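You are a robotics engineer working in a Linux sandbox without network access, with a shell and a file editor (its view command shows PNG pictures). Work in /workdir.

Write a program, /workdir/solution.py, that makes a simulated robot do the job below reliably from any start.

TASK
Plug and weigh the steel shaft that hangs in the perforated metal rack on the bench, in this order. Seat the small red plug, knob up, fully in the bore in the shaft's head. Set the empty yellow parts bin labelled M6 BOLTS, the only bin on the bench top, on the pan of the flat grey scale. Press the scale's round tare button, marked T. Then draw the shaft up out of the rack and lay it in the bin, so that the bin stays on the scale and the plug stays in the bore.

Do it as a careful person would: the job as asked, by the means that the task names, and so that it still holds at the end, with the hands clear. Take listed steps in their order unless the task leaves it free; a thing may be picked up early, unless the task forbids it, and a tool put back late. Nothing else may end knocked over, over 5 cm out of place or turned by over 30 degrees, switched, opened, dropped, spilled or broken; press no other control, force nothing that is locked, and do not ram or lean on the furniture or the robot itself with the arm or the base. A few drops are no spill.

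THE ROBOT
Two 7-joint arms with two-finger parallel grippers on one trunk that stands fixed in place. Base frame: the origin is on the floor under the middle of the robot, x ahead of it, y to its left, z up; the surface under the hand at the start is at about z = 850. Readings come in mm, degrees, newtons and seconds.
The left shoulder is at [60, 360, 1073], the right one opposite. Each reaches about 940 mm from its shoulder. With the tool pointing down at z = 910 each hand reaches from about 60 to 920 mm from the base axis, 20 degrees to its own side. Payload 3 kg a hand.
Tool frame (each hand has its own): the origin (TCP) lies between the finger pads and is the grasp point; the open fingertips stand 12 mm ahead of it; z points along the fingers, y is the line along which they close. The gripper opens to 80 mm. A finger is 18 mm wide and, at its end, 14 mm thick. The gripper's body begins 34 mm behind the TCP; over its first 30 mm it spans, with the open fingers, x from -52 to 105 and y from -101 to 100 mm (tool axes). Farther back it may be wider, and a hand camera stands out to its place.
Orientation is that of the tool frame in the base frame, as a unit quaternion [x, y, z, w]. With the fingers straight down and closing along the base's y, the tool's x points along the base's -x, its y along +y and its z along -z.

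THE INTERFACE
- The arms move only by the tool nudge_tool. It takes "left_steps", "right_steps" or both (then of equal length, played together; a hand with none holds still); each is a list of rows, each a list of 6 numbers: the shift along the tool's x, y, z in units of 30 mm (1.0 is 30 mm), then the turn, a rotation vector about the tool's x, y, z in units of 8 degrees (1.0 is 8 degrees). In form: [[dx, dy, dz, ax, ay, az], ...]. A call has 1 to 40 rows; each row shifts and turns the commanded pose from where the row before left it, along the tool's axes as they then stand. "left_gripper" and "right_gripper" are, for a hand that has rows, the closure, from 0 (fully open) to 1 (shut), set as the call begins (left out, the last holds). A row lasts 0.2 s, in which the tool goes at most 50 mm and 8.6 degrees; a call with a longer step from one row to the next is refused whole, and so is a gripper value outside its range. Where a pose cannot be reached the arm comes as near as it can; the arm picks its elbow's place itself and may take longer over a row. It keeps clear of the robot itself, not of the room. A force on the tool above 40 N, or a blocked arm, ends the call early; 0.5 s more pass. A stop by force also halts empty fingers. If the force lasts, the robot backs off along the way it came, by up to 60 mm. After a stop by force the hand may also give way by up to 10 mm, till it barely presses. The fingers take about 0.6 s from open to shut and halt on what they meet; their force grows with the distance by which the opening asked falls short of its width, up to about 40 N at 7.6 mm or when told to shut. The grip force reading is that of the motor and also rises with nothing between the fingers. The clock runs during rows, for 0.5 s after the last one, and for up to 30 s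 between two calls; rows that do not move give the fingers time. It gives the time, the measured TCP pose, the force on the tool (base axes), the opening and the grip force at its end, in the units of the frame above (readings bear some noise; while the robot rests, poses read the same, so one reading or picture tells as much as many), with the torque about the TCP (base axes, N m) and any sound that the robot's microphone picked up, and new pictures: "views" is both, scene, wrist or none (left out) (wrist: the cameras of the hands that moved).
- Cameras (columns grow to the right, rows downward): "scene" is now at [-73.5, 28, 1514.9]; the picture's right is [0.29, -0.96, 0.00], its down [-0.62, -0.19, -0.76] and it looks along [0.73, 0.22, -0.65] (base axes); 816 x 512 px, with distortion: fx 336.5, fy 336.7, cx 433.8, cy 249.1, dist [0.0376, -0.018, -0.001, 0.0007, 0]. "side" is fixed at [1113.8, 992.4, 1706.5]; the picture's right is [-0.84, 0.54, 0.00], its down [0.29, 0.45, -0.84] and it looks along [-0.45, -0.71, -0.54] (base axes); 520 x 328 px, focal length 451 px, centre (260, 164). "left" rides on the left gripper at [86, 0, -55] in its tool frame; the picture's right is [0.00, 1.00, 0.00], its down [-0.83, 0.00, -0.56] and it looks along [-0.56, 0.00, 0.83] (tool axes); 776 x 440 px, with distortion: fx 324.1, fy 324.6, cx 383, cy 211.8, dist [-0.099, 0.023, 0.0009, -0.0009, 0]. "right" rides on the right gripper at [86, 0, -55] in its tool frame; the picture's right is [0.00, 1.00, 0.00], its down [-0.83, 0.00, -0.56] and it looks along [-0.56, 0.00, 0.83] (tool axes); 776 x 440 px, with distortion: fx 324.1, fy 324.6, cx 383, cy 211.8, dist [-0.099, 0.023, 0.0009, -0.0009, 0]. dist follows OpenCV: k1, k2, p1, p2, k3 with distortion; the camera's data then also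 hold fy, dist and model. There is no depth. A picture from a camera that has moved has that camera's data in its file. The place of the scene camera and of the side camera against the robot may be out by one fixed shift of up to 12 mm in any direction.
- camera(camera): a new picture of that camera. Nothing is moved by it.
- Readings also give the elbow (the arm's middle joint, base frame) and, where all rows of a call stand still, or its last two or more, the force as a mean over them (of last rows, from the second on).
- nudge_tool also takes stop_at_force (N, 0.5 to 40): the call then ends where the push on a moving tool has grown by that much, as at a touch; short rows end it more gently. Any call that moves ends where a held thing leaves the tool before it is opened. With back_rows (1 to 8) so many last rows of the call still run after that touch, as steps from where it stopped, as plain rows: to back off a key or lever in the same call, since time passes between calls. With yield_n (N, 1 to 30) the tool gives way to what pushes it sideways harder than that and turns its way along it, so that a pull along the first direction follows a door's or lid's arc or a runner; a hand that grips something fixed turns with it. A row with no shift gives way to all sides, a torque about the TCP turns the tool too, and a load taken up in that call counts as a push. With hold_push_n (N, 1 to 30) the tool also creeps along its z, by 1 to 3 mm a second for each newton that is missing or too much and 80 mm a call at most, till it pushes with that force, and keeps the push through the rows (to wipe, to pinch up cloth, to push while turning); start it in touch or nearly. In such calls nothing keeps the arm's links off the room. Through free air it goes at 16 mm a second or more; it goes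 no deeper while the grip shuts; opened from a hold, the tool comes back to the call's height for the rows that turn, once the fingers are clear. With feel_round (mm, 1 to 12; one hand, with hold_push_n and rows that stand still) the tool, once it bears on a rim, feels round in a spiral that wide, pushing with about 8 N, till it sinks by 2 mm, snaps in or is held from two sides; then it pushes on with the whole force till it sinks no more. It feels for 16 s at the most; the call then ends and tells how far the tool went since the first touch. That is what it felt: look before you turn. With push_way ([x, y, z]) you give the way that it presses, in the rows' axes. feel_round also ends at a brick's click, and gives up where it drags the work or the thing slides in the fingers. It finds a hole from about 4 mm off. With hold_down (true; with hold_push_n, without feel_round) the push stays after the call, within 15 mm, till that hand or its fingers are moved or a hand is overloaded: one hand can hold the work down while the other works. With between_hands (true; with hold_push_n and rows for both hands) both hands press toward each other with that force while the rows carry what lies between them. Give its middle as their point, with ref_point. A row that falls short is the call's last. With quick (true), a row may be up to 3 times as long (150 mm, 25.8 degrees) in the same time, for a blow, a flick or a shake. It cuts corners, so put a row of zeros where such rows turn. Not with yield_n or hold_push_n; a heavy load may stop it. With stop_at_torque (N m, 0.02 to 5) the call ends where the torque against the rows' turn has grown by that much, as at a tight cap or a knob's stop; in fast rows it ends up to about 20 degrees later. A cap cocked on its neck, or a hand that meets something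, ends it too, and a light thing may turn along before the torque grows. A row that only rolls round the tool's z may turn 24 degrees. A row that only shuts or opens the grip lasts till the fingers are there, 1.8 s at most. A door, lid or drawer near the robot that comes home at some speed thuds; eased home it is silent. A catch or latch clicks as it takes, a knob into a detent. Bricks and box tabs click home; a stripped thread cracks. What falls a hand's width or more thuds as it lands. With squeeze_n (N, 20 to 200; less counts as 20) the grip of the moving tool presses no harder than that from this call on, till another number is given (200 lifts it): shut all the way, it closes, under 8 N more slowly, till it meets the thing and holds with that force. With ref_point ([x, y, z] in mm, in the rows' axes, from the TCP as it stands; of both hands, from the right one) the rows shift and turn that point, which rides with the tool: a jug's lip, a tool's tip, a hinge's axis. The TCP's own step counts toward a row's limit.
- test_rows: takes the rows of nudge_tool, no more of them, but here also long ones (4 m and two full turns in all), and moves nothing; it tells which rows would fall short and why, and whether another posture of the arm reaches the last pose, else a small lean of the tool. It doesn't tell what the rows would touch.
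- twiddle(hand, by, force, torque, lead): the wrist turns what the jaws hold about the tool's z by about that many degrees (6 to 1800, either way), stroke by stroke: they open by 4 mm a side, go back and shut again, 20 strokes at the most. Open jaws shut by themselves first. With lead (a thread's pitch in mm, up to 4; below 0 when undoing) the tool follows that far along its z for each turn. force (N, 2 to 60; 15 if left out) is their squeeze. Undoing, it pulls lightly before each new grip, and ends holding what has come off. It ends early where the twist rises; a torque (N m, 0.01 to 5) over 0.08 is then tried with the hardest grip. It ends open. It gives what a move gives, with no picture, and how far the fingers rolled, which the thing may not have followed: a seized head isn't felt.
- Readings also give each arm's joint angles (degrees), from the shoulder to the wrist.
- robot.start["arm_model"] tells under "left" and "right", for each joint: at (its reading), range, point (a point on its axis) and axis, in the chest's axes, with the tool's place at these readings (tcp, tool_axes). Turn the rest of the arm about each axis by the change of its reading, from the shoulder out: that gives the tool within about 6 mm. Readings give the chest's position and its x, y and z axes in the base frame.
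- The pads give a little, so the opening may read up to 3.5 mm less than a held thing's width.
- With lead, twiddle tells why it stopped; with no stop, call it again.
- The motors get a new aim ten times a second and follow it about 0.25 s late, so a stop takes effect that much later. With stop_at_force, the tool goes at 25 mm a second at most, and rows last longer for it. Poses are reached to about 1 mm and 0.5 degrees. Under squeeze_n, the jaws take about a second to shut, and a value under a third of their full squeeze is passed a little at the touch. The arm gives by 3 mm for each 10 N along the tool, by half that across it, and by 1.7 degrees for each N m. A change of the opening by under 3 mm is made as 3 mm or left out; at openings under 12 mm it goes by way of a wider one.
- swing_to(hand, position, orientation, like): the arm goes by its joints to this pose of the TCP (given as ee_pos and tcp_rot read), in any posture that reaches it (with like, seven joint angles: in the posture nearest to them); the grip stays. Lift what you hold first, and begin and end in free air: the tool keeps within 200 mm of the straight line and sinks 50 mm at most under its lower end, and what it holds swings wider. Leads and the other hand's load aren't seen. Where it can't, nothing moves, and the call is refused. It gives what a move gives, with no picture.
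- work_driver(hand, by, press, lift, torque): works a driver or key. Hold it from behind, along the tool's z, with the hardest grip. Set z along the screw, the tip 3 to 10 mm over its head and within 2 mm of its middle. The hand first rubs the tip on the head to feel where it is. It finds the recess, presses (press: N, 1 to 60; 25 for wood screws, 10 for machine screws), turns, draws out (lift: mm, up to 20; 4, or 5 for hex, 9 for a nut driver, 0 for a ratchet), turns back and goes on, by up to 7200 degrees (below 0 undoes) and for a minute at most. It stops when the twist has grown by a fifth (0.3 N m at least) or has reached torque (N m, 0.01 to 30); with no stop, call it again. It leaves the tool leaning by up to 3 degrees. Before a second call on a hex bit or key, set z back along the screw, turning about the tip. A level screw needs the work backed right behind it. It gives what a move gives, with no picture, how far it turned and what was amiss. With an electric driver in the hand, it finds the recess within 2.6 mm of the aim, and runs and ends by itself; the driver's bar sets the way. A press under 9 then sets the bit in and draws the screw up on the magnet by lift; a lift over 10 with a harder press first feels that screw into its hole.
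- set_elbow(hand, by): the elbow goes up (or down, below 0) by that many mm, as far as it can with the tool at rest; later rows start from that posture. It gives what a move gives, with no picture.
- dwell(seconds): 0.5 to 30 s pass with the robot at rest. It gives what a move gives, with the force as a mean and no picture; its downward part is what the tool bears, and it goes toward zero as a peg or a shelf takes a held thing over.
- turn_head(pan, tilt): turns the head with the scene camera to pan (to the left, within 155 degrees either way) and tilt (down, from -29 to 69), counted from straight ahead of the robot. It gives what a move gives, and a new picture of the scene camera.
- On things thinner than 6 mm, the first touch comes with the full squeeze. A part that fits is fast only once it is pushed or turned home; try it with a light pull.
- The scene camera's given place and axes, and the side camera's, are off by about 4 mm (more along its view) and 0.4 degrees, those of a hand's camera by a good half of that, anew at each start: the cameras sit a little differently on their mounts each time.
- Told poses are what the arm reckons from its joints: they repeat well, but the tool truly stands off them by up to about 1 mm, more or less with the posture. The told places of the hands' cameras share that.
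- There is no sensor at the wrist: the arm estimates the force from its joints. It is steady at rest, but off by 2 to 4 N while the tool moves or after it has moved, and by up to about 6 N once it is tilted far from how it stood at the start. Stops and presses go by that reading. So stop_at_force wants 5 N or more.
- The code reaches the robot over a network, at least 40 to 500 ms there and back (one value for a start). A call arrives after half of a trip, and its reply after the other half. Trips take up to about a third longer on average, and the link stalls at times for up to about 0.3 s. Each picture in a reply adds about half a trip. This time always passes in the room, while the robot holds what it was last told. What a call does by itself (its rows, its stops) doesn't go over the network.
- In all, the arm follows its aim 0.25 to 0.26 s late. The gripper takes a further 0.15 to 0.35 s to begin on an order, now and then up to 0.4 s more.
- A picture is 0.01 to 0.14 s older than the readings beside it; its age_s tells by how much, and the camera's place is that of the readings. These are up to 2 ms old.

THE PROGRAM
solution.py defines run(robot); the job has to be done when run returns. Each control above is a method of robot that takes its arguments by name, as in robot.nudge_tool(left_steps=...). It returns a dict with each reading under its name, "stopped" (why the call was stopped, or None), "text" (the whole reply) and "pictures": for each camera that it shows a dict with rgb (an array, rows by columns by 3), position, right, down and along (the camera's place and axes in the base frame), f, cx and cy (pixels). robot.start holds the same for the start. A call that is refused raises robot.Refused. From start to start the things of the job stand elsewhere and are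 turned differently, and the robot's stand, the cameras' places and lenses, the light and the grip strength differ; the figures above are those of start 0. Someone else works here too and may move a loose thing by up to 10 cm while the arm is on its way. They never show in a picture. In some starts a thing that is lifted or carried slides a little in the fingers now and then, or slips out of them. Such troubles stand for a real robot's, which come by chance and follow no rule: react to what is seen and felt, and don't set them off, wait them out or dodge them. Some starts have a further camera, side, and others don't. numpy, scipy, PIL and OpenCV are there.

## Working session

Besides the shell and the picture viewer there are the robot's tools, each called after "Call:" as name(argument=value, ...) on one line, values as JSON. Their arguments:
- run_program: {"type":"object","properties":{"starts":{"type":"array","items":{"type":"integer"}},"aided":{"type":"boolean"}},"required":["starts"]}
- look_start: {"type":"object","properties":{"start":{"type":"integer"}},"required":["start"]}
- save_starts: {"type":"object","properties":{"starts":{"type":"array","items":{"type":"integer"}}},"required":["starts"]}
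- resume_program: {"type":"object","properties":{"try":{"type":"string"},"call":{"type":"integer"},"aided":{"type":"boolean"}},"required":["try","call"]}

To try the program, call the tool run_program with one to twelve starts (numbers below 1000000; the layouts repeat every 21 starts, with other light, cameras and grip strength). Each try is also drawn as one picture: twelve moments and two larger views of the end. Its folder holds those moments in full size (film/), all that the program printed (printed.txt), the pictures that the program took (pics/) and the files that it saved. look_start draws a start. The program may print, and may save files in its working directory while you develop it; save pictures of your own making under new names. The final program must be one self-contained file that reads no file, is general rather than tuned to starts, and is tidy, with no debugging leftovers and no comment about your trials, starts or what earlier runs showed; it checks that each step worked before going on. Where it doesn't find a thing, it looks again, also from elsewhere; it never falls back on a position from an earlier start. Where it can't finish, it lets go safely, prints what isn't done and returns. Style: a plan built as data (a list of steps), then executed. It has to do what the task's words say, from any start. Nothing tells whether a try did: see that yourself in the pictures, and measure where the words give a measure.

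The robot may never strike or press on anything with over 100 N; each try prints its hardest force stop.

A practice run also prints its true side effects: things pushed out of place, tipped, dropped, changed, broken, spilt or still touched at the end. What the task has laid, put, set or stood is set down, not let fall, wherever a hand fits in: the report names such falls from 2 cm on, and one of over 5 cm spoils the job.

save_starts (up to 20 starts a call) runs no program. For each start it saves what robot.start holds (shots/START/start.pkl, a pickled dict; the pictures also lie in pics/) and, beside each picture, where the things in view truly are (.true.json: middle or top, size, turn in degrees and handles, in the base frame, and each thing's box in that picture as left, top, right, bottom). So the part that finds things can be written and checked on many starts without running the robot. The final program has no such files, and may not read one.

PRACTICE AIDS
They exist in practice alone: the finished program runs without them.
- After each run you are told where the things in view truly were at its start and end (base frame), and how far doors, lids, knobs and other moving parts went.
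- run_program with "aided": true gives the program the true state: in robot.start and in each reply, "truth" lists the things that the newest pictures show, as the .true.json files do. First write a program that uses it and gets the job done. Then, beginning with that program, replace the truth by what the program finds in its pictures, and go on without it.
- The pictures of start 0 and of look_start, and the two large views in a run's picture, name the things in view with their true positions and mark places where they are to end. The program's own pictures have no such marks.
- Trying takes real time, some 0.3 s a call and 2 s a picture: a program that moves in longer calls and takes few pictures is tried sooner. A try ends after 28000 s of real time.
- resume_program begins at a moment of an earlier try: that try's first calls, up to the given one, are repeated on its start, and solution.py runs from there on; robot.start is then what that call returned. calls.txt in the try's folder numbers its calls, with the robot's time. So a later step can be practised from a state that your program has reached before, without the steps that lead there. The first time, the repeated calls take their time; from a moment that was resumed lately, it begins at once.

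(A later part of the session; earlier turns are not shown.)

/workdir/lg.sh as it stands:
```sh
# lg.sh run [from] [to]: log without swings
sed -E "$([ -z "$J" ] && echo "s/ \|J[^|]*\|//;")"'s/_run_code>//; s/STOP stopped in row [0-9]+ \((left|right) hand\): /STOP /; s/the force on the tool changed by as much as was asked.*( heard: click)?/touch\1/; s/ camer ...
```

```bash
cd /workdir && cat src/4_job.py
```

```text
# ----------------------------------------------------------------------- job

# The choices in moving a thing; angles are headings or leans.
PlugMove = namedtuple("PlugMove", "hold pick goal put lean steep slant", defaults=[0])
BinMove = namedtuple("BinMove", "wall spin tilt goal sweep under_way higher")
ShaftMove = namedtuple("ShaftMove", "azimuth spin early")

# Openings that tell of a good hold.
KNOB_GAP, FLANGE_GAP, WALL_GAP, HEAD_GAP = (8, 15), (8, 45), (1, 8), (39, 48)
WEAK_GAP = (25, 48)             # the head is at the fingertips, but still held
STEM_GAP = (23, 28)             # where the knob should be, it tells that the plug stands upside down
EMPTY_GAP = 1.0
PLUG_OPENING = 50.0
OVER_SCALE = 19.0               # a hold on the very top of a lying plug, which clears the scale's edge
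HAND_ROOM = 150.0               # what a hand may need beside the plug
NOUGHT_WIDTH = (22, 35)         # of "0 g" on the display
COCKED = 12.0                   # how far the plug leans while its edge finds the bore
SHAFT_HOLD = 164.0              # from the shaft's tip to where its head is gripped
TIP_CARRY = RACK_TOP + 22       # the tip's height on the way, which allows for a slide in the fingers
TIP_REST = -91.0                # where along the bin the tip is to lie


def knob_hold(tilt, spin):
    """The tool in the plug's frame: on the knob, the fingertips just clear of the flange."""
    tips = 12 * math.cos(math.radians(tilt)) + 9 * math.sin(math.radians(tilt))
    return Pose(Z * (KNOB[0] + tips + 1.5), pointing(0, tilt, spin))


def flange_hold(lean, aside, tilt, spin, back=6):
    """The tool in the frame of a lying plug: across its flange, the fingertips clear of what it lies on."""
    axes = turn(Y, -lean) @ pointing(aside, tilt, spin)
    return Pose(Z * PLUG_WAIST - back * axes[:, 2], axes)


def cocked_plug(side, slide, height, share):
    """The plug in the bore's frame, leaning to one side and slid toward it."""
    return Pose(np.array([0, side * slide, height]), turn(X, -side * share * COCKED))


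def bin_hold(move):
    """The tool in the bin's frame: on the middle of its left (1), right (-1) or back (0) wall."""
    at = [-5, move.wall * (BIN_WIDE - WALL) / 2] if move.wall else [(WALL - BIN_LONG) / 2, 0]
    return Pose(np.r_[at, BIN_HIGH - 16], pointing(0 if move.wall else 90, move.tilt, move.spin))


def shaft_hold(move):
    """The tool in the frame of the shaft's tip: well round the head, clear of the plug."""
    return Pose(np.array([0.5, 0, SHAFT_HOLD]), pointing(0, 60, move.spin))


class Job:
    """What is known of the bench, and the skills and checks of which the plan is made."""

    def __init__(self, robot):
        self.body = Body(robot)
        self.rack = self.bore = self.scale = self.bin = self.plug = None
        self.leaning = None         # the shaft's tip, if it has fallen back into the rack askew
        self.holding = None         # the hand that has something in it
        self.trail = []             # the way by which that thing has come
        self.route = None           # the last one that was begun
        self.gaze = np.array(robot.start["head pan, tilt"], float)
        self.head_view = None

    # -- the room

    def blocks(self, *without):
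        """What the arms keep off. The bench beside the rack counts as taken: by machines left, by tools right."""
        (deep, wide), bench = RACK_HALF, BENCH - RACK_TOP
        blocks = {
            "bench": block(self.rack, (-deep - STRIP - 20, -1500, -500), (600, 1500, bench)),
            "plate": block(self.rack, (-deep - 5, -wide - 5, -12), (deep, wide + 5, 0)),
            "base": block(self.rack, (-deep - 8, -wide - 5, bench), (deep, wide + 5, bench + 35)),
            "inside": block(self.rack, (-deep + 35, -wide, bench), (deep, wide, 0)),
            "left post": block(self.rack, (-deep + 5, wide - 35, bench), (deep, wide + 5, 0)),
            "right post": block(self.rack, (-deep + 5, -wide - 5, bench), (deep, 35 - wide, 0)),
            "machines": block(self.rack, (-deep - 15, wide + 40, bench), (600, 1200, 500)),
            "tools": block(self.rack, (-deep - 15, -1200, bench), (600, -wide, bench + 42)),
            "jars": block(self.rack, (-deep + 150, -1200, bench), (600, -wide, bench + 130)),
            "shaft": block(self.bore, (-24, -24, -48), (24, 24, 18)) if self.bore else
            block(self.rack, (-deep, -wide, 0), (deep, wide, 50)),
            "scale": self.scale and Block(self.scale.then(level(*SCALE_MIDDLE)), np.r_[SCALE_HALF, 3]),
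            "bin": self.bin and self.bin_block()}
        return [item for name, item in blocks.items() if item and name not in without]

    def bin_block(self):
        return block(self.bin, BIN_SOLID.min(0), BIN_SOLID.max(0))

    def bin_walls(self):
        x, y = BIN_LONG / 2, BIN_WIDE / 2
        return [block(self.bin, *corners) for corners in (
            [(-x, -y, 0), (WALL - x, y, BIN_HIGH)], [(x - WALL, -y, 0), (x, y, LIP_HIGH)],
            [(-x, -y, 0), (x - 20, WALL - y, BIN_HIGH)], [(-x, y - WALL, 0), (x - 20, y, BIN_HIGH)])]

    def in_bin(self, point):
        return bool(self.bin) and (abs(self.bin.local(point)[:2]) < [BIN_LONG / 2, BIN_WIDE / 2]).all()

    def ground(self, point):
        """The height of the scale or the bench under a point."""
        on_scale = self.scale and (abs(self.scale.local(point) - SCALE_MIDDLE)[:2] < SCALE_HALF).all()
        return PAN_TOP if on_scale else BENCH

    def floor(self, point):
        """The height of whatever a small thing would rest on under a point."""
        if self.bore and length((point - self.bore.at)[:2]) < HEAD_RADIUS + STEM[2] and point[2] > HEAD_TOP - 10:
            return HEAD_TOP
        if (abs(self.rack.local(point)[:2]) < RACK_HALF).all() and point[2] > RACK_TOP - 40:
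            return RACK_TOP
        return self.bin.at[2] + WALL if self.in_bin(point) else self.ground(point)

    def strip(self):
        """The middle of the free bench in front of the rack."""
        return self.rack.then(level(-RACK_HALF[0] - STRIP / 2, 0, BENCH - RACK_TOP))

    def travel(self, hand, joints):
        other = self.body.arms[other_hand(hand)]
        self.body.travel(hand, joints, other.parked_blocks + (self.blocks() if self.rack else []))

    def park(self, hand, azimuth=0.0):
        parked = self.body.arms[hand].parked(azimuth)
        if abs(self.body.joints(hand) - parked)[:6].max() > 10:
            self.travel(hand, parked)

    def begin(self, route):
        """Bring a route's hand to where the route begins, with the other one out of the way."""
        self.route = route
        other = self.body.arms[other_hand(route.hand)]
        trail = np.concatenate([pose.place(HAND_BALLS[:, :3]) for pose in route.way])
        nearest = min(trail, key=lambda point: length(point - other.shoulder))
        self.park(other_hand(route.hand), other.bearing(nearest) if length(nearest - other.shoulder) < 300 else 0)
        self.travel(route.hand, route.joints)
        if len(route.way) > 1 and not self.body.can_follow(route.hand, route.way):
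            raise Setback(f"the {route.hand} arm cannot go the way that was chosen")

    def shun_route(self):
        """Have the next attempt go about it in another way, if there is one."""
        if self.route:
            self.body.shunned.append(self.route)

    def grasp(self, hand, gaps, name):
        self.body.grip(hand, 0)
        self.trail = [self.body.pose(hand)]
        self.check_hold(hand, gaps, name)

    def carry(self, hand, way, gaps, name, **options):
        """Move with a thing in the hand, and make sure that it is still there."""
        self.trail += way
        try:
            self.body.move(hand, way, **options)
        finally:
            self.check_hold(hand, gaps, name)

    def check_hold(self, hand, gaps, name):
        self.holding = hand if self.body.gap(hand) > EMPTY_GAP else None
        if not gaps[0] < self.body.gap(hand) < gaps[1]:
            raise Setback(f"the fingers have no good hold of the {name}")

    def still_holds(self, hand):
        """Fingers that have lost a thing may still be closing, so they are given time."""
        return self.body.grip(hand, 0) > EMPTY_GAP

    def release(self, hand, gap):
        self.body.grip(hand, gap)
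        self.holding = None

    def rise(self, hand, by):
        """Go straight up, however far the arm's aim has sunk into what it pressed on."""
        self.body.follow(hand, [self.body.pose(hand).shifted(by * Z)], 30, 8)

    def make_safe(self):
        """Put what is held back the way it came, or down where that way is barred, and lift low hands clear."""
        hand = self.holding
        if hand and self.still_holds(hand):
            trail = along(self.trail, 25, 6)
            reached = np.argmin([apart(pose, self.body.pose(hand)) for pose in trail])
            stopped = self.body.follow(hand, trail[reached:0:-1], 25, 8, stop_at_force=20)["stopped"]
            if self.still_holds(hand):
                rest, here = trail[0].shifted(-4 * Z), self.body.pose(hand)
                self.body.settle(hand, [here.shifted((rest.at - here.at) * Z) if stopped else rest], 7)
                self.release(hand, min(self.body.gap(hand) + 25, OPENING))
        self.holding = None
        for hand in SIDE:
            height = self.body.pose(hand).at[2]
            if height < HEAD_TOP + 50:
                self.rise(hand, min(HEAD_TOP + 60 - height, 130))

    # -- looking

    def inspect(self, point, distance, finder, facing=None, hands=tuple(SIDE)):
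        """What a finder makes of a close picture of a point, taken by whichever hand is best placed."""
        options, blocks = [], self.blocks()
        for hand, spin, lean in itertools.product(hands, (0, 180), (10, 25)):
            ahead = self.body.arms[hand].bearing(point) if facing is None else facing
            for aside in (0, 28, -28, 60, -60) if facing is None else (0, 25, -25):
                pose = looking_at(point, pointing(ahead + aside, lean + (34 if spin else -34), spin), distance)
                if room_to(blocks, pose.place(FINGER_BALLS[:, :3]), FINGER_BALLS[:, 3]) > 4:
                    options.append(Option(hand, [pose], abs(aside) / 100 + lean / 20, None))
        route = self.body.choose(options, blocks)
        if route is None:
            return None
        self.begin(route)
        found = finder(self.body.picture(route.hand))
        if found is None:
            self.shun_route()
        return found

    def overview(self, pan=0, tilt=0):
        self.hands_clear()
        return self.body.head_picture(*(self.gaze + (pan, tilt)))

    def views(self):
        """Pictures of the bench, from more and more places."""
        yield self.head_view or self.overview()
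        for azimuth, (hand, arm) in itertools.product((0, 50, -35), self.body.arms.items()):
            self.park(other_hand(hand))
            self.travel(hand, arm.folded(azimuth * SIDE[hand], 0))
            yield self.body.picture(hand)
        for pan, tilt in ((-35, 0), (35, 0), (0, 20), (0, -15)):
            yield self.overview(pan, tilt)

    def search(self, name, finder):
        for picture in self.views():
            found = finder(picture)
            if found:
                return found
        raise Setback(f"the {name} is not to be seen")

    def locate(self, name, known, spots, close_up):
        """A thing as it is seen from close by: where it was, or wherever a search shows something like it."""
        def confirmed(picture):
            return next(filter(None, map(close_up, filter(None, spots(picture)))), None)

        return known and close_up(known) or self.search(name, confirmed)

    def survey(self):
        """Find the rack and the bin roughly, and the shaft's bore and the scale from close by."""
        self.head_view = first = self.overview()
        try:
            self.rack, heads = self.search("rack", self.rack_and_heads)
            self.scale = self.search("scale", self.scale_on_strip)
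            self.bin = self.search("bin", lambda picture: find_bin(picture, self.ground))
        finally:
            self.head_view = None
        self.view_bore(heads)
        self.view_display()
        self.plug = next(iter(self.plug_spots(first)), None)

    @staticmethod
    def rack_and_heads(picture):
        rack = find_rack(picture)
        return rack and (rack, likely_heads(picture, rack))

    def scale_on_strip(self, picture):
        return find_scale(picture, self.strip(), (STRIP / 2 + 40, 800), 1.5)

    def view_bore(self, heads):
        """Look into the likely heads till one shows the bore, and place the rack by the hole under that."""
        for head in heads[:6]:
            self.bore = self.inspect(head, 240, partial(find_bore, near=head, within=150))
            if self.bore:
                error = min((self.bore.at - hole for hole in self.rack.place(RACK_HOLES)), key=length)
                self.rack = self.rack.shifted(error * [1, 1, 0])
                return
        raise Setback("the shaft's bore is not to be seen")

    def view_display(self):
        """Look down on the display from its front, and place the scale by that; gives the width of the writing."""
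        def close_up(scale):
            def read(picture):
                seen = find_scale(picture, scale.then(level(*DISPLAY_AT)), (140, 190), 3.5)
                return seen and (seen, text_width(picture, seen))

            return self.inspect(scale.place(DISPLAY_AT), 260, read, scale.yaw)

        self.scale, width = self.locate("scale", self.scale, lambda picture: [self.scale_on_strip(picture)], close_up)
        return width

    def view_bin(self, hands=tuple(SIDE)):
        """Look down into the bin, and place it by that."""
        def close_up(known):
            return self.inspect(known.at + 40 * Z, 350, partial(find_bin, floor=self.ground, known=known), hands=hands)

        self.bin = self.locate("bin", self.bin, lambda picture: [find_bin(picture, self.ground)], close_up)

    # -- the plug

    def plug_spots(self, picture):
        """Where on the bench or the rack there is something red of the plug's size, the likeliest first."""
        spots = []
        for blob in picture.red_blobs():
            z = RACK_TOP
            for _ in range(3):
                point = picture.on_level(blob.middle, z + 17)[0]
                z = self.floor(point)
            if self.bore and length(picture.on_level(blob.middle, HEAD_TOP + 5)[0] - self.bore.at) < 45:
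                point, z = self.bore.at + Z, HEAD_TOP - STEM[1]
            depth, aside, _ = self.strip().local(point)
            if 300 < blob.area * picture.grain(point) ** 2 < 2200 and -160 < depth < 300 and abs(aside) < 1000:
                spots.append((abs(depth), level(*point[:2], z)))
        return [spot for _, spot in sorted(spots, key=lambda pair: pair[0])]

    def plug_in(self, picture, known, within=130):
        on_shaft = length((known.at - self.bore.at)[:2]) < within and find_plug_on_shaft(picture, self.bore.at)
< truncated lines 303-497 >
...red(1.5, foot(), 0.5), offered(0.5, foot(), 0))
            if foot() < rim - 6:
                body.feel(hand, [body.pose(hand).shifted(-18 * Z)], 20, step=3)
                if foot() < rim + 4 - STEM[1]:
                    return
            elif 1.5 < foot() < 9:      # it stands on the head, so it has slid by that much
                hold = hold.shifted(foot() * Z)
            self.rise(hand, 14 - foot())
        raise Setback("the plug did not enter the bore")

    def plug_is_seated(self):
        """A last look from just above, which also gives the best place for the bore."""
        if length((self.plug.at - self.bore.at)[:2]) > 12:
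            return False
        seen = find_plug_on_shaft(self.body.picture(self.route.hand), self.bore.at)
        if seen is None or seen.at[2] > HEAD_TOP - STEM[1] + 1:
            return False
        self.bore = seen.shifted(STEM[1] * Z)
        return True

    # -- the bin

    def bin_way(self, move):
        """From above the bin, by the grip and a low carry that turns it clear of the rack, to above its goal.

        It turns by `under_way` before it travels and by the rest of `sweep` after; with None, as it travels."""
        start, goal = self.rack.inverse().then(self.bin), self.rack.inverse().then(move.goal)
        height = max(start.at[2] + 20, PAN_TOP + 16 - RACK_TOP) + move.higher
        stations = [(0, 0), (0.8, move.sweep), (1, move.sweep)] if move.under_way is None else \
            [(0, 0), (0, move.under_way), (1, move.under_way), (1, move.sweep)]
        path = [level(*start.at[:2], height, start.yaw)]
        for first, second in zip(stations, stations[1:]):
            for share, angle in np.linspace(first, second, 2 + int(abs(second[1] - first[1]) / 15)):
                x, y, _ = start.at + share * (goal.at - start.at)
                reach = (BIN_SOLID @ turn(Z, start.yaw + angle)[0]).max()
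                path.append(level(min(x, -RACK_HALF[0] - 36 - reach), y, height, start.yaw + angle))
        path += [level(*goal.at[:2], height, goal.yaw), goal.shifted(16 * Z)]
        path = [pose for pose, following in zip(path, [*path[1:], goal]) if apart(pose, following) > 0.1]
        poses = [self.bin.shifted(130 * Z), self.bin.shifted(55 * Z), self.bin,
                 *(self.rack.then(pose) for pose in path), move.goal, move.goal.shifted(130 * Z)]
        return [pose.then(bin_hold(move)) for pose in poses]

    def bin_options(self, goals, plain):
        """The ways to bring the bin to one of some goals: the plain ones, or all."""
        walls, tilts, heights = ((1, -1), [0], [0]) if plain else ((1, -1, 0), (0, 15, -15), (0, 35))
        crosswise = [] if plain else [wrap(self.rack.yaw + yaw - self.bin.yaw) for yaw in (0, 180)]
        for wall, spin, tilt, higher, (goal, cost) in itertools.product(walls, (0, 180), tilts, heights, goals):
            short = wrap(goal.yaw - self.bin.yaw)
            cost += abs(tilt) / 8 + higher / 10 + 8 * (wall == 0)
            for sweep in (short, short - math.copysign(360, short)):
                for under_way in (None, 0, sweep, *crosswise):
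                    turning = abs(sweep) if under_way is None else 20 + abs(under_way) + abs(sweep - under_way)
                    if abs(sweep) < 230 and turning < 260:
                        move = BinMove(wall, spin, tilt, goal, sweep, under_way, higher)
                        way = self.bin_way(move)
                        yield from (Option(hand, way, cost + turning / 30, move) for hand in SIDE)

    def bin_goals(self):
        return [self.scale.then(level(*BIN_AT, lip)) for lip in (90, -90)]

    def bin_route(self):
        """Onto the pan, across it, with the lip where the shaft can be laid over it; else turned part way."""
        goals = [(goal, -lay.score) for goal in self.bin_goals() for lay in [self.shaft_route(goal)] if lay]
        aside = self.scale.local(self.bin.at)[1]
        y = self.strip().local(self.scale.place([0, math.copysign(max(abs(aside), 210), aside), 0]))[1]
        part_way = [(self.strip().then(level(-25, y, 0, yaw)), 0) for yaw in (0, 180)]
        part_way = [pair for pair in part_way if apart(pair[0], self.bin) > 40]
        for stage, plain in itertools.product((goals, part_way), (True, False)):
            route = self.body.choose(list(self.bin_options(stage, plain)), self.blocks("bin"), 8 if plain else 4)
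            if route:
                return route
        raise Setback("no arm can take the bin")

    def room_route(self):
        """High enough to clear the plug, and along the bench away from it and from the scale."""
        strip, side = self.strip(), math.copysign(1, self.scale.local(self.bin.at)[1])
        nearest = max(side * strip.local(thing.at)[1] for thing in (self.plug, self.scale))
        goals = []
        for (extra, cost), yaw in itertools.product(((90, 0), (20, 6)), (self.bin.yaw - strip.yaw, 0, 180)):
            reach = abs(BIN_SOLID @ turn(Z, yaw)[1]).max()
            goals.append((strip.then(level(-25, side * (nearest + HAND_ROOM + extra + reach), 0, yaw)), cost))
        options = [option for option in self.bin_options(goals, False) if option.choice.higher]
        return self.body.choose(options, self.blocks("bin"))

    def place_bin(self):
        self.view_display()
        self.view_bin()
        self.move_bin(self.bin_route())

    def move_bin(self, route):
        hand, move = route.hand, route.choice
        _, hover, grip, *path, put, above = route.way
        self.begin(route)
        self.body.move(hand, [hover], gap=60)
        seen = refit_bin(self.body.picture(hand), self.bin)
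        if seen is None or not close_to(seen.then(bin_hold(move)), grip, (40, 12, 6)):
            raise Setback("the bin is not where it was")
        self.body.move(hand, [grip.shifted(35 * Z)], within=2)
        if self.body.feel(hand, [grip], 8)["stopped"]:
            raise Setback("the fingers met something on their way down to the bin's wall")
        self.grasp(hand, WALL_GAP, "bin")
        try:
            self.carry(hand, path, WALL_GAP, "bin", step=30, within=2)
            self.body.settle(hand, [put.shifted(-8 * Z)], 6)
            self.release(hand, 36)
        finally:
            if not self.holding:
                left = self.body.pose(hand).then(bin_hold(move).inverse())
                self.bin = level(*left.at[:2], self.ground(left.at), left.yaw)
        self.rise(hand, 45)
        self.body.move(hand, [above])

    def bin_is_on_pan(self):
        self.view_bin()
        return self.bin_is_centred(1)

    def bin_is_centred(self, slack):
        return any(close_to(self.bin, goal, slack * np.array([16, 9, 5])) for goal in self.bin_goals())

    # -- the tare button

    def tare_way(self, axes):
        """Shut fingers come down on the button with their lowest edge."""
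        edge = np.array([math.copysign(9, -axes[2, 0]), 0, 12])
        touch = Pose(self.scale.place(BUTTON_AT - 2 * X) - axes @ edge, axes)
        return [touch.shifted(self.scale.axes @ [-10, 0, 110]), touch.shifted(10 * Z), touch.shifted(-10 * Z)]

    def press_tare(self):
        if self.view_display() is None:
            raise Setback("the scale's display cannot be read")
        if not self.bin_is_centred(1.6):
            raise Setback("the bin does not stand on the pan", Job.place_bin)
        aims = [(pointing(self.scale.yaw + aside, tilt, spin), abs(aside) / 5 + abs(tilt - 30) / 10)
                for aside, tilt, spin in itertools.product((0, 8, -8), (22, 28, 35, 45), (0, 180))]
        options = [Option(hand, self.tare_way(axes), cost, None) for hand in SIDE for axes, cost in aims]
        route = self.body.choose(options, self.blocks("scale"))
        if route is None:
            raise Setback("the bin leaves no room at the tare button", Job.place_bin)
        hand, (above, near, pressed) = route.hand, route.way
        self.begin(route)
        self.body.move(hand, [near], gap=0, within=2)
        self.body.feel(hand, [pressed], 9, step=1.5)
        self.rise(hand, 25)
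        self.body.move(hand, [above])
        self.body.grip(hand, OPENING)

    def scale_is_tared(self):
        """With the bin on it, the display shows a lone nought."""
        width = self.view_display()
        return width is not None and NOUGHT_WIDTH[0] < width < NOUGHT_WIDTH[1]

    # -- the shaft

    def shaft_draw(self, move):
        """To the head, and upright and up with it till the tip is clear of the rack."""
        hanging, hold = hanging_shaft(self.bore.at), level(0, 0, 0, move.azimuth).then(shaft_hold(move))
        grip, upright = (self.leaning or hanging).then(hold), hanging.then(hold)
        back = -grip.axes[:, 2]
        return [grip.shifted(75 * back + 45 * Z), grip.shifted(35 * back), grip,
                upright.shifted(50 * Z), upright.shifted((TIP_CARRY - hanging.at[2]) * Z)]

    def shaft_pose(self, move, bin_pose, lean, rise):
        """The tool with the shaft's tip `rise` above the bin's floor, and its head leaning toward the lip."""
        roll = wrap(move.azimuth - bin_pose.yaw) * (1 - move.early) * max(1 - lean / 50, 0)
        edge = np.array([TIP_REST + min(rise, 20), -10 * (bin_pose.axes[:, 1] @ self.rack.axes[:, 0]), WALL + rise])
        tip = Pose(edge, turn(Y, lean)).then(level(-TIP_RADIUS, 0, 0, roll))
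        return bin_pose.then(tip).then(shaft_hold(move))

    def shaft_route(self, bin_pose, least=4):
        options = []
        for (hand, arm), spin, aside, early in itertools.product(
                self.body.arms.items(), (180, 0), range(-60, 76, 15), (0, 0.5, 1)):
            move = ShaftMove(arm.bearing(self.bore.at) + aside * SIDE[hand], spin, early)
            if abs(wrap(move.azimuth - bin_pose.yaw)) < 170:
                way = [*self.shaft_draw(move), self.shaft_pose(move, bin_pose, 0, TIP_CARRY - PAN_TOP - WALL),
                       *(self.shaft_pose(move, bin_pose, lean, 0) for lean in (0, 10, 20, 30, 40, 50, 66, 82))]
                options.append(Option(hand, [*way, way[-1].shifted(150 * Z)], 3 * (spin == 0) + early, move))
        low_bin = block(bin_pose, BIN_SOLID.min(0), BIN_SOLID.max(0) * [1, 1, 0.4])
        return self.body.choose(options, [*self.blocks("bin", "shaft"), low_bin], least)

    def lay_shaft(self):
        route = self.shaft_route(self.bin, least=0)
        if route is None:
            raise Setback("no arm can lay the shaft in the bin where it stands", Job.place_bin)
        hand, move = route.hand, route.choice
        self.view_bin([hand])
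        if not self.bin_is_centred(2):
            raise Setback("the bin no longer stands on the pan", Job.place_bin)
        self.begin(route)
        seen = find_shaft(self.body.picture(hand), self.bore.at)
        if seen is None:
            if self.inspect(self.bore.at, 240, partial(find_bore, near=self.bore.at, within=20)):
                raise Setback("the plug is no longer in the bore", Job.seat_plug)
            if self.shaft_is_in_bin():
                return
            raise Setback("the plugged shaft is neither in the rack nor in the bin")
        known, self.leaning = self.leaning or hanging_shaft(self.bore.at), seen if seen.lean else None
        if apart(seen, known) > 12:
            raise Setback("the shaft does not stand in the rack as it did")
        _, near, grip, *draw = self.shaft_draw(move)
        self.body.move(hand, [near], gap=OPENING, within=1.5)
        if self.body.feel(hand, [grip], 8)["stopped"]:
            self.body.move(hand, [near])
            raise Setback("the hand met something on its way to the shaft's head")
        self.grasp(hand, HEAD_GAP, "shaft")
        self.carry(hand, draw, self.body.gap(hand) + np.array([-0.5, 2]), "shaft", step=30)     # held as it was taken
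        self.lower_shaft(hand, move)

    def lower_shaft(self, hand, move):
        """Stand the drawn shaft's tip in the bin, and lean the shaft over till it lies."""
        upright = self.shaft_pose(move, self.bin, 0, 0)
        way = [self.shaft_pose(move, self.bin, 0, rise) for rise in (TIP_CARRY - PAN_TOP - WALL, 30)]
        self.carry(hand, [*way, upright.shifted(16 * Z)], WEAK_GAP, "shaft")
        self.body.settle(hand, [upright.shifted(-8 * Z)], 7)
        self.check_hold(hand, WEAK_GAP, "shaft")
        slid = self.body.pose(hand).at[2] - upright.at[2]

        def leaning(lean):
            """A little low, since a tip that left the floor would swing toward the lip."""
            shaft = turn(self.bin.axes[:, 1], lean) @ Z
            return self.shaft_pose(move, self.bin, lean, 0).shifted(slid * shaft - 1.5 * Z)

        self.trail = [leaning(lean) for lean in range(80, -1, -5)]      # the safe way out now leads on, not back
        self.carry(hand, [leaning(lean) for lean in range(0, 71, 5)], WEAK_GAP, "shaft", step=20, swing=6)
        self.body.settle(hand, [leaning(lean) for lean in (74, 78, 82)], 8)
        self.release(hand, 56)
        self.rise(hand, 60)
        self.rise(hand, 100)

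    def shaft_is_in_bin(self):
        """The plug lies in the bin with its stem out of sight, and the bin, still on the pan, is weighed as loaded."""
        self.view_bin()
        plugged = shows_laid_plug(self.body.picture(self.route.hand), self.bin)
        width = self.view_display()
        return plugged and self.bin_is_centred(3) and width is not None and width > NOUGHT_WIDTH[1]

    def hands_clear(self):
        for hand in SIDE:
            self.park(hand)


Step = namedtuple("Step", "name act check tries")

PLAN = [
    Step("clear the view", Job.hands_clear, None, 2),
    Step("find the things", Job.survey, None, 2),
    Step("seat the plug in the shaft's bore", Job.seat_plug, Job.plug_is_seated, 20),
    Step("set the bin on the scale", Job.place_bin, Job.bin_is_on_pan, 14),
    Step("press the tare button", Job.press_tare, Job.scale_is_tared, 5),
    Step("lay the shaft in the bin", Job.lay_shaft, Job.shaft_is_in_bin, 12),
    Step("draw the hands clear", Job.hands_clear, None, 2),
]


def attempt(job, index):
    """Try a step once, and give the one to go on with: the next, the same again or one that has come undone."""
    step = PLAN[index]
    try:
        step.act(job)
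        return index + 1 if step.check is None or step.check(job) else index
    except Setback as setback:
        print(f"{step.name}: {setback}")
        job.shun_route()
        with suppress(Setback):
            job.make_safe()
        return [other.act for other in PLAN].index(setback.undone) if setback.undone else index


def run(robot):
    job, index = Job(robot), 0
    tries = [step.tries for step in PLAN]
    while index < len(PLAN) and tries[index]:
        tries[index] -= 1
        index = attempt(job, index)
    if index < len(PLAN):
        with suppress(Setback):
            job.hands_clear()
        print("Not done:", "; ".join(step.name for step in PLAN[index:-1]) or PLAN[-1].name)
    else:
        print("Done.")
```

```bash
cd /workdir && sed -n 292,505p src/4_job.py
```

```text
                point = picture.on_level(blob.middle, z + 17)[0]
                z = self.floor(point)
            if self.bore and length(picture.on_level(blob.middle, HEAD_TOP + 5)[0] - self.bore.at) < 45:
                point, z = self.bore.at + Z, HEAD_TOP - STEM[1]
            depth, aside, _ = self.strip().local(point)
            if 300 < blob.area * picture.grain(point) ** 2 < 2200 and -160 < depth < 300 and abs(aside) < 1000:
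                spots.append((abs(depth), level(*point[:2], z)))
        return [spot for _, spot in sorted(spots, key=lambda pair: pair[0])]

    def plug_in(self, picture, known, within=130):
        on_shaft = length((known.at - self.bore.at)[:2]) < within and find_plug_on_shaft(picture, self.bore.at)
        return on_shaft or find_loose_plug(picture, known, within, self.floor)

    def knob_is_up(self):
        return self.plug.lean < (IN_MOUTH + ON_STEM) / 2

    def plug_is_askew(self):
        return self.knob_is_up() and self.plug.lean > 1

    def view_plug(self):
        def close_up(spot):
            return self.inspect(spot.at + 17 * Z, 230, partial(self.plug_in, known=spot))

        known, self.plug = self.plug, None
        self.plug = self.locate("plug", known, lambda picture: self.plug_spots(picture)[:2], close_up)

    def plug_way(self, move):
        """From above the plug, by the grip and the carry, to above where it was put."""
        grip = self.plug.then(level(0, 0, 0, move.pick)).then(move.hold)
        waist = self.plug.place(PLUG_WAIST * Z)
        spot = {"bore": self.bore.at - STEM[1] * Z, "pan": self.scale.at, "spot": np.r_[waist[:2], self.floor(waist)]}
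        put = resting_plug(*spot[move.goal], move.put, move.lean).then(move.hold)
        away = Z - move.slant * grip.axes[:, 2] * [1, 1, 0]
        over, lifted = put.shifted(30 * Z), grip.shifted((45 if move.slant else 30) * away)
        if move.steep:
            height = max(lifted.at[2], over.at[2]) + (0 if move.goal == "bore" else 70)
            path = [Pose(np.r_[end.at[:2], height], end.axes) for end in (lifted, over)]
        else:
            front = over.shifted(self.rack.axes @ [-95, -60, 0]) if move.goal == "bore" else over
            half = between(lifted, front, length(front.at - lifted.at) / 2 + 1, 360)[0]
            path = [half.shifted(min(lifted.at[2] - half.at[2], 0) / 2 * Z), front]
        near = grip.shifted(34 * away)
        return [near.shifted(66 * Z), near, grip, lifted, *path, over, put, put.shifted(100 * Z)]

    def upright_moves(self, hand, goal, steep):
        """The ways to take a standing plug by its knob, with their costs."""
        arm = self.body.arms[hand]
        start, end = arm.bearing(self.plug.at), arm.bearing((self.bore if goal == "bore" else self.scale).at)
        holds = [(tilt, 180) for tilt in ((15, 30, 45, 60) if self.plug_is_askew() else (15, 30, 45))]
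        holds += [] if goal == "bore" else [(0, 180), (10, 0), (24, 0), (33, 0)]
        for (tilt, spin), pick, put in itertools.product(holds, (0, 25, -25, 50, -50, 80, -80), (0, 25, -25, 50)):
            yield (PlugMove(knob_hold(tilt, spin), start + pick * SIDE[hand], goal, end + put * SIDE[hand], 0, steep,
                            4 * (spin == 0)),
                   abs(tilt - 28) / 8 + (abs(pick) + abs(put)) / 60 + 8 * (spin == 0))

    def righting_moves(self, _hand, goal, steep):
        """The ways to turn a plug onto its foot or, where that is too far, part way and with the knob this way."""
        leans = (TIPPING, ON_KNOB) if is_upturned(self.plug) else (ON_STEM,) if self.plug.lean > TIPPING else (0, 22)
        for lean, tilt, spin, twist in itertools.product(leans, range(11, -56, -11), (0, 180), range(-180, 180, 45)):
            put = self.plug.yaw + twist
            yield (PlugMove(flange_hold(self.plug.lean, 0, tilt, spin), 0, goal, put, lean, steep),
                   abs(twist) / 60 + (lean - leans[0]) / 8 + (abs(wrap(put - 180)) / 20 if lean >= ON_STEM else 0))

    def fetching_moves(self, _hand, goal, steep, back=6):
        """The ways to bring a lying plug into the open with its knob this way, gripped as it comes."""
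        holds = [(0, 180), (35, 180), (20, 0), (26, 0)]
        for azimuth, (tilt, spin), put in itertools.product(range(-90, 91, 15), holds, range(0, 360, 45)):
            aside = self.rack.yaw + azimuth - self.plug.yaw
            hold = flange_hold(self.plug.lean, aside, tilt, spin, back)
            yield (PlugMove(hold, 0, goal, put, self.plug.lean, steep, 4 * (spin == 0)),
                   5 * abs(math.sin(math.radians(2 * aside))) + abs(put - 180) / 20 + back - 6)

    def plug_route(self):
        """Into the bore if one hand can do that; else to where the next attempt can take it better."""
        if self.knob_is_up():
            stages = [(self.upright_moves, "bore"), (self.upright_moves, "pan")]
        else:
            stages = [(self.righting_moves, "spot"), (self.righting_moves, "pan"), (self.fetching_moves, "pan"),
                      (partial(self.fetching_moves, back=OVER_SCALE), "pan")]
        blocks = self.blocks("bin", "shaft") + self.bin_walls() if self.in_bin(self.plug.at) else self.blocks("shaft")
        carries = (False, True) if self.plug.at[2] < RACK_TOP else [True]
        for least, (moves, goal), steep in itertools.product((4, 0), stages, carries):
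            options = [Option(hand, self.plug_way(move), cost, move)
                       for hand in SIDE for move, cost in moves(hand, goal, steep)]
            route = self.body.choose([option for option in options if self.plug_has_room(option)], blocks, least)
            if route:
                return route
        return None

    def plug_has_room(self, option):
        """The open fingertips land on nothing higher than the plug's floor, and a low carry keeps off the bin."""
        grip, path = option.way[2], np.array([pose.at for pose in option.way[3:-2]])
        tips = grip.place([[x, y, 12] for x in (-11, 11) for y in (-41, -22, 22, 41)])
        trail = np.linspace(path[:-1], path[1:], 8).reshape(-1, 3) - 18 * Z
        return (all(self.floor(tip) < tip[2] for tip in tips)
                and (option.choice.steep or room_to([self.bin_block()], trail, 26) > 0))

    def room_at_plug(self):
        """How far the bin is from the plug; below 0 with the plug in it."""
        return room_to([self.bin_block()], self.plug.place([PLUG_WAIST * Z]), 0)

    def make_room(self):
        """Set the bin aside if it leaves no good way to the plug."""
        self.view_bin()
        route = self.plug_route()
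        aside = self.room_at_plug() > 0 and (route is None or route.score < 5) and self.room_route()
        if aside:
            self.move_bin(aside)

    def sight_bore(self, route):
        """Place the bore as the hand's camera shows it from where the plug will be offered to it."""
        hand, over = route.hand, route.way[-3]
        self.begin(Route(hand, route.way[::-1], None, self.body.arms[hand].after(route.joints, route.way), 0))
        self.body.move(hand, [over], gap=OPENING)
        self.bore = find_bore(self.body.picture(hand), self.bore.at, 30) or self.bore
        self.rise(hand, 70)

    def hover_over_plug(self, route):
        """Whether the plug, followed a little way from just above, is seen twice in one place."""
        self.begin(route)
        for _ in range(5):
            self.body.move(route.hand, [self.plug_way(route.choice)[1]], gap=PLUG_OPENING)
            known, self.plug = self.plug, self.plug_in(self.body.picture(route.hand), self.plug)
            if self.plug is None or apart(self.plug, known) > 25:
                break
            if apart(self.plug, known) < (20 if self.plug_is_askew() else 2.5):     # a lean shows only roughly
                return True
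        return False

    def approach_plug(self):
        """Bring a hand just above the plug, by a new route if it looks different from there; gives the route."""
        self.view_plug()
        if self.room_at_plug() < HAND_ROOM:
            self.make_room()
        for _ in range(2):
            route = self.plug_route()
            if route is None:
                raise Setback("no arm can take the plug")
            if route.choice.goal == "bore":
                self.sight_bore(route)
            if self.hover_over_plug(route):
                return route
            if self.plug is None:
                break
            self.rise(route.hand, 66)
        raise Setback("the plug is not where it was")

    def take_plug(self, hand, move, gaps):
        """Grip the plug where the last look showed it, and give the way from there on."""
        _, near, grip, *way = self.plug_way(move)
        self.body.move(hand, [near.shifted((grip.at - near.at) / 4)], within=1.2)
        touched = self.body.feel(hand, [grip], 8)["stopped"]
        if touched and (move.goal == "bore" or length(self.body.pose(hand).at - grip.at) > 10):
            raise Setback("the fingers met something on their way down to the plug")
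        try:
            self.grasp(hand, gaps, "plug")
        finally:
            if self.knob_is_up() and STEM_GAP[0] < self.body.gap(hand) < STEM_GAP[1]:
                self.plug = upturned_plug(*self.plug.at)
        return way

    def seat_plug(self):
        route = self.approach_plug()
        hand, move = route.hand, route.choice
        gaps = KNOB_GAP if self.knob_is_up() else FLANGE_GAP
        *path, put, above = self.take_plug(hand, move, gaps)
        try:
            self.carry(hand, path, gaps, "plug")
            if move.goal == "bore":
                self.insert_plug(hand, move.hold)
            else:
                self.body.settle(hand, [put.shifted(-4 * Z)], 5)
            self.check_hold(hand, gaps, "plug")
        except Setback:
            self.plug = None
            raise
        self.plug = self.body.pose(hand).then(move.hold.inverse())
        self.release(hand, PLUG_OPENING)
        self.rise(hand, 30)
        self.body.move(hand, [above])

    def insert_plug(self, hand, hold):
        """Dip an edge of the cocked plug into the bore, slide it to the wall, straighten the plug and push it home."""
        body, side = self.body, SIDE[hand]
        for error in ((0, 0), (0, side), (2.2, 0), (-2.2, 0), (0, -2 * side)):
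            self.rise(hand, 30)         # away from its reflection in the head
            self.check_hold(hand, KNOB_GAP, "plug")
            tool = body.pose(hand)
            held = find_held_plug(body.picture(hand), tool, hold) or tool.then(hold.inverse())
            bore, grasp = level(*self.bore.at, held.yaw).then(level(*error, 0)), held.inverse().then(tool)

            def offered(slide, height, share):
                return bore.then(cocked_plug(side, slide, height, share)).then(grasp)

            def foot():
                return bore.local(body.pose(hand).then(grasp.inverse()).at)[2]

            def press_along(*way):
                body.follow(hand, way, 1, 1.2, hold_push_n=6, push_way=(-Z @ body.pose(hand).axes).tolist())
                self.check_hold(hand, KNOB_GAP, "plug")

            self.carry(hand, [offered(-4, 12, 1)], KNOB_GAP, "plug", step=10, swing=4, within=1.5)
            body.feel(hand, [offered(-4, -6, 1)], 5, step=2)
            rim = np.clip(foot(), 0, 7)
            press_along(offered(2.5, foot(), 1))
            press_along(offered(1.5, foot(), 0.5), offered(0.5, foot(), 0))
            if foot() < rim - 6:
                body.feel(hand, [body.pose(hand).shifted(-18 * Z)], 20, step=3)
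                if foot() < rim + 4 - STEM[1]:
                    return
            elif 1.5 < foot() < 9:      # it stands on the head, so it has slid by that much
                hold = hold.shifted(foot() * Z)
            self.rise(hand, 14 - foot())
        raise Setback("the plug did not enter the bore")
```

```bash
cd /workdir && sh lg.sh 056_start3031 | sed -n 150,330p | grep -v -e "test ok" -e "share" -e "sight_bore" -e "find_bore"; ls runs/056_start3031 runs/056_start3031/pics | head -120
```

```text
130 t=191 attempt>make_safe l [ 901.8  184.  1057. ] F[ 0.6  0.8 -0.5] g32.7
131 t=192 make_safe>still_holds>grip l [ 901.8  184.  1057. ] F[ 0.7  0.7 -0.5] g32.7
132 t=193 make_safe>settle>feel l [ 901.8  183.3 1056.5] F[1.  0.7 4.7] g32.7
133 t=196 make_safe>release>grip l [ 901.7  182.9 1056.7] F[ 0.6  1.1 -0.7] g57.8
134 t=197 attempt>make_safe>rise l [ 901.8  183.4 1094.5] F[ 0.1  1.  -1.4] g57.8
136 t=198 close_up>inspect>picture 'left'}
      find_plug_on_shaft -> [ 895.   182.2 1035.7] yaw 1.6 lean 28.9 (0.3s)
      choose(224) -> ('left', 10, 'hold=-180/120@[ 0.   0.  34.8] pick=-12 goal=bore put=-12 lean=0 steep=1 slant=0') (0.3s)
144 t=208 approach_plug>hover_over_plug>move l [ 911.6  186.1 1099.7] F[ 0.2 -0.7 -1.5] g49.7
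145 t=208 approach_plug>hover_over_plug>picture 'left'}
      find_plug_on_shaft -> [ 904.5  185.5 1021.5] yaw 0.0 (0.4s)
146 t=210 seat_plug>approach_plug>rise l [ 911.2  185.4 1165.3] F[-1.  -0.4 -1.6] g49.7
      choose(168) -> ('left', 13, 'hold=-180/135@[ 0.   0.  35.8] pick=-12 goal=bore put=-12 lean=0 steep=1 slant=0') (0.5s)
154 t=217 approach_plug>hover_over_plug>move l [ 904.2  185.5 1091.1] F[ 0.7  1.2 -1. ] g49.7
155 t=217 approach_plug>hover_over_plug>picture 'left'}
      find_plug_on_shaft -> [ 895.1  182.1 1035.7] yaw 2.3 lean 29.7 (0.4s)
156 t=219 seat_plug>approach_plug>rise l [ 904.6  185.5 1157.2] F[-0.1  0.8 -0.5] g49.7
!!! seat the plug in the shaft's bore: the plug is not where it was
158 t=221 close_up>inspect>picture 'left'}
      find_plug_on_shaft -> [ 895.6  182.5 1035.7] yaw 1.6 lean 29.2 (0.4s)
      choose(224) -> ('left', 7, 'hold=-180/120@[ 0.   0.  34.8] pick=-12 goal=bore put=-12 lean=0 steep=1 slant=0') (0.6s)
166 t=230 approach_plug>hover_over_plug>move l [ 912.5  186.5 1100.7] F[ 0.6 -1.   0.6] g49.7
167 t=230 approach_plug>hover_over_plug>picture 'left'}
      find_plug_on_shaft -> [ 904.8  185.4 1021.5] yaw 0.0 (0.2s)
168 t=232 seat_plug>approach_plug>rise l [ 912.4  186.2 1167.1] F[ 0.2 -0.2 -1.2] g49.7
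      choose(168) -> ('left', 13, 'hold=-180/135@[ 0.   0.  35.8] pick=13 goal=bore put=-12 lean=0 steep=1 slant=0') (0.3s)
176 t=240 approach_plug>hover_over_plug>move l [ 904.8  185.7 1091.3] F[ 0.4  0.2 -1.7] g49.7
177 t=240 approach_plug>hover_over_plug>picture 'left'}
      find_plug_on_shaft -> [ 901.9  184.1 1021.5] yaw 0.0 (0.4s)
178 t=241 approach_plug>hover_over_plug>move l [ 901.9  184.7 1091.9] F[ 0.5  1.1 -2.1] g49.7
179 t=241 approach_plug>hover_over_plug>picture 'left'}
      find_plug_on_shaft -> [ 902.   184.3 1021.5] yaw 0.0 (0.4s)
180 t=243 seat_plug>take_plug>move l [ 901.5  183.9 1082.5] F[-0.5  0.9 -1.2] g49.7
181 t=245 seat_plug>take_plug>feel l [ 902.7  183.7 1057.6] F[ 0.8  0.4 -0.9] g49.7
182 t=247 take_plug>grasp>grip l [ 902.8  184.5 1057.9] F[ 0.5 -0.4 -0.1] g32.7
!!! seat the plug in the shaft's bore: the fingers have no good hold of the plug
183 t=248 make_safe>still_holds>grip l [ 902.8  184.5 1057.9] F[ 0.4 -0.4 -0.2] g32.7
184 t=249 attempt>make_safe l [ 902.8  184.5 1057.9] F[ 0.6 -0.3 -0.2] g32.7
185 t=251 make_safe>still_holds>grip l [ 902.8  184.5 1057.9] F[ 0.3 -0.3 -0.4] g32.7
186 t=252 make_safe>settle>feel l [ 902.5  183.8 1057.5] F[ 0.5 -0.4  4.6] g32.7
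187 t=254 make_safe>release>grip l [ 902.4  183.7 1057.7] F[ 0.5 -0.1 -1. ] g57.8
188 t=256 attempt>make_safe>rise l [ 902.7  183.7 1094.4] F[ 0.6  0.8 -1.1] g57.8
190 t=257 close_up>inspect>picture 'left'}
      find_plug_on_shaft -> [ 895.   182.3 1035.7] yaw 1.7 lean 28.9 (0.4s)
      choose(224) -> ('left', 11, 'hold=-180/120@[ 0.   0.  34.8] pick=-12 goal=bore put=-12 lean=0 steep=1 slant=0') (0.5s)
198 t=267 approach_plug>hover_over_plug>move l [ 911.5  185.8 1100.9] F[ 0.6  0.2 -1.3] g49.7
199 t=267 approach_plug>hover_over_plug>picture 'left'}
      find_plug_on_shaft -> [ 904.6  185.8 1021.5] yaw 0.0 (0.4s)
200 t=269 seat_plug>approach_plug>rise l [ 910.9  186.3 1166.4] F[-0.9 -0.8 -0.2] g49.7
      choose(168) -> ('left', 9, 'hold=-180/150@[ 0.   0.  35.9] pick=-12 goal=bore put=-12 lean=0 steep=1 slant=0') (0.5s)
208 t=276 approach_plug>hover_over_plug>move l [ 904.6  186.3 1092.2] F[ 0.5 -0.7 -1.2] g49.7
209 t=276 approach_plug>hover_over_plug>picture 'left'}
      find_plug_on_shaft -> [ 895.4  182.1 1035.9] yaw 2.0 lean 31.3 (0.2s)
210 t=278 seat_plug>approach_plug>rise l [ 904.6  186.1 1157.8] F[ 0.8  0.1 -0.1] g49.7
!!! seat the plug in the shaft's bore: the plug is not where it was
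212 t=280 close_up>inspect>picture 'left'}
      find_plug_on_shaft -> [ 895.9  182.7 1035.6] yaw 1.5 lean 28.4 (0.2s)
      choose(224) -> ('left', 10, 'hold=-180/120@[ 0.   0.  34.8] pick=-12 goal=bore put=-12 lean=0 steep=1 slant=0') (0.3s)
220 t=288 approach_plug>hover_over_plug>move l [ 912.   186.9 1100.2] F[-0.1 -0.4 -0.4] g49.7
221 t=288 approach_plug>hover_over_plug>picture 'left'}
      find_plug_on_shaft -> [ 904.6  185.5 1021.5] yaw 0.0 (0.4s)
222 t=290 seat_plug>approach_plug>rise l [ 911.7  186.4 1166.5] F[ 0.4  0.  -1. ] g49.7
      choose(168) -> ('left', 7, 'hold=-180/135@[ 0.   0.  35.8] pick=-12 goal=bore put=-12 lean=0 steep=1 slant=0') (0.5s)
230 t=298 approach_plug>hover_over_plug>move l [ 904.7  185.9 1090.8] F[-0.6 -1.  -1.1] g49.7
231 t=298 approach_plug>hover_over_plug>picture 'left'}
      find_plug_on_shaft -> [ 895.9  181.7 1035.6] yaw 2.6 lean 28.3 (0.3s)
232 t=300 seat_plug>approach_plug>rise l [ 905.   185.1 1157.1] F[ 0.2  0.6 -2.4] g49.7
!!! seat the plug in the shaft's bore: the plug is not where it was
234 t=301 close_up>inspect>picture 'left'}
      find_plug_on_shaft -> [ 895.7  182.7 1035.7] yaw 1.6 lean 29.4 (0.3s)
      choose(224) -> ('left', 6, 'hold=-180/120@[ 0.   0.  34.8] pick=-12 goal=bore put=-12 lean=0 steep=1 slant=0') (0.5s)
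242 t=310 approach_plug>hover_over_plug>move l [ 912.2  187.  1100.6] F[ 0.7  0.2 -0.4] g49.7
243 t=310 approach_plug>hover_over_plug>picture 'left'}
      find_plug_on_shaft -> [ 904.8  185.4 1021.5] yaw 0.0 (0.4s)
244 t=312 seat_plug>approach_plug>rise l [ 912.1  187.  1165.5] F[0.3 1.1 0.1] g49.7
      choose(168) -> ('left', 7, 'hold=-180/135@[ 0.   0.  35.8] pick=13 goal=bore put=-12 lean=0 steep=1 slant=0') (0.6s)
252 t=320 approach_plug>hover_over_plug>move l [ 904.2  185.3 1090.9] F[ 0.2  2.1 -0.2] g49.7
253 t=320 approach_plug>hover_over_plug>picture 'left'}
      find_plug_on_shaft -> [ 902.   184.2 1021.5] yaw 0.0 (0.5s)
254 t=322 approach_plug>hover_over_plug>move l [ 902.4  184.4 1091.8] F[ 0.6  2.3 -0.5] g49.7
255 t=322 approach_plug>hover_over_plug>picture 'left'}
      find_plug_on_shaft -> [ 901.9  184.  1021.5] yaw 0.0 (0.5s)
256 t=324 seat_plug>take_plug>move l [ 901.7  183.6 1082.6] F[ 1.2  0.9 -0.7] g49.7
257 t=326 seat_plug>take_plug>feel l [ 901.6  184.6 1058.3] F[ 1.5  1.3 -1.2] g49.7
258 t=328 take_plug>grasp>grip l [ 901.3  184.2 1058.5] F[1.6 0.9 1.7] g32.4
!!! seat the plug in the shaft's bore: the fingers have no good hold of the plug
259 t=329 make_safe>still_holds>grip l [ 901.3  184.2 1058.5] F[1.8 0.9 1.8] g32.4
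260 t=330 attempt>make_safe l [ 901.3  184.2 1058.5] F[1.7 0.9 1.8] g32.4
261 t=332 make_safe>still_holds>grip l [ 901.3  184.2 1058.5] F[1.7 0.9 1.9] g32.4
262 t=333 make_safe>settle>feel l [ 901.4  183.9 1058.4] F[1.9 1.  6.3] g32.4
263 t=335 make_safe>release>grip l [ 901.2  183.7 1058.6] F[ 1.5  1.4 -1. ] g57.5
264 t=337 attempt>make_safe>rise l [ 902.1  184.4 1093.7] F[-0.5  0.8 -0.8] g57.5
266 t=338 close_up>inspect>picture 'left'}
      find_plug_on_shaft -> [ 894.9  181.8 1035.7] yaw 1.9 lean 29.0 (0.3s)
      choose(224) -> ('left', 11, 'hold=-180/120@[ 0.   0.  34.8] pick=-12 goal=bore put=-12 lean=0 steep=1 slant=0') (0.5s)
274 t=348 approach_plug>hover_over_plug>move l [ 911.5  185.5 1099.4] F[ 1.2 -1.1 -0.9] g49.4
275 t=348 approach_plug>hover_over_plug>picture 'left'}
runs/056_start3031:
calls.txt
film
film.png
log.txt
pics
printed.txt
solution.py

runs/056_start3031/pics:
000_left.json
000_left.png
000_right.json
000_right.png
000_scene.json
000_scene.png
000_side.json
000_side.png
004_scene.json
004_scene.png
007_left.json
007_left.png
010_left.json
010_left.png
012_left.json
012_left.png
019_right.json
019_right.png
024_right.json
024_right.png
039_right.json
039_right.png
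042_right.json
042_right.png
051_left.json
051_left.png
059_left.json
059_left.png
066_left.json
066_left.png
073_scene.json
073_scene.png
076_left.json
076_left.png
081_left.json
081_left.png
087_left.json
087_left.png
094_left.json
094_left.png
100_scene.json
100_scene.png
103_left.json
103_left.png
108_left.json
108_left.png
113_left.json
113_left.png
119_left.json
119_left.png
124_left.json
124_left.png
128_left.json
128_left.png
132_left.json
132_left.png
138_left.json
138_left.png
143_left.json
143_left.png
149_left.json
149_left.png
151_left.json
151_left.png
163_left.json
163_left.png
168_left.json
168_left.png
173_left.json
173_left.png
179_left.json
179_left.png
184_left.json
184_left.png
187_left.json
187_left.png
192_left.json
192_left.png
197_left.json
197_left.png
202_left.json
202_left.png
208_left.json
208_left.png
210_left.json
210_left.png
222_left.json
222_left.png
226_left.json
226_left.png
232_left.json
232_left.png
237_left.json
237_left.png
242_left.json
242_left.png
246_left.json
246_left.png
250_left.json
250_left.png
255_left.json
255_left.png
260_left.json
260_left.png
266_left.json
266_left.png
269_left.json
269_left.png
273_left.json
273_left.png
```

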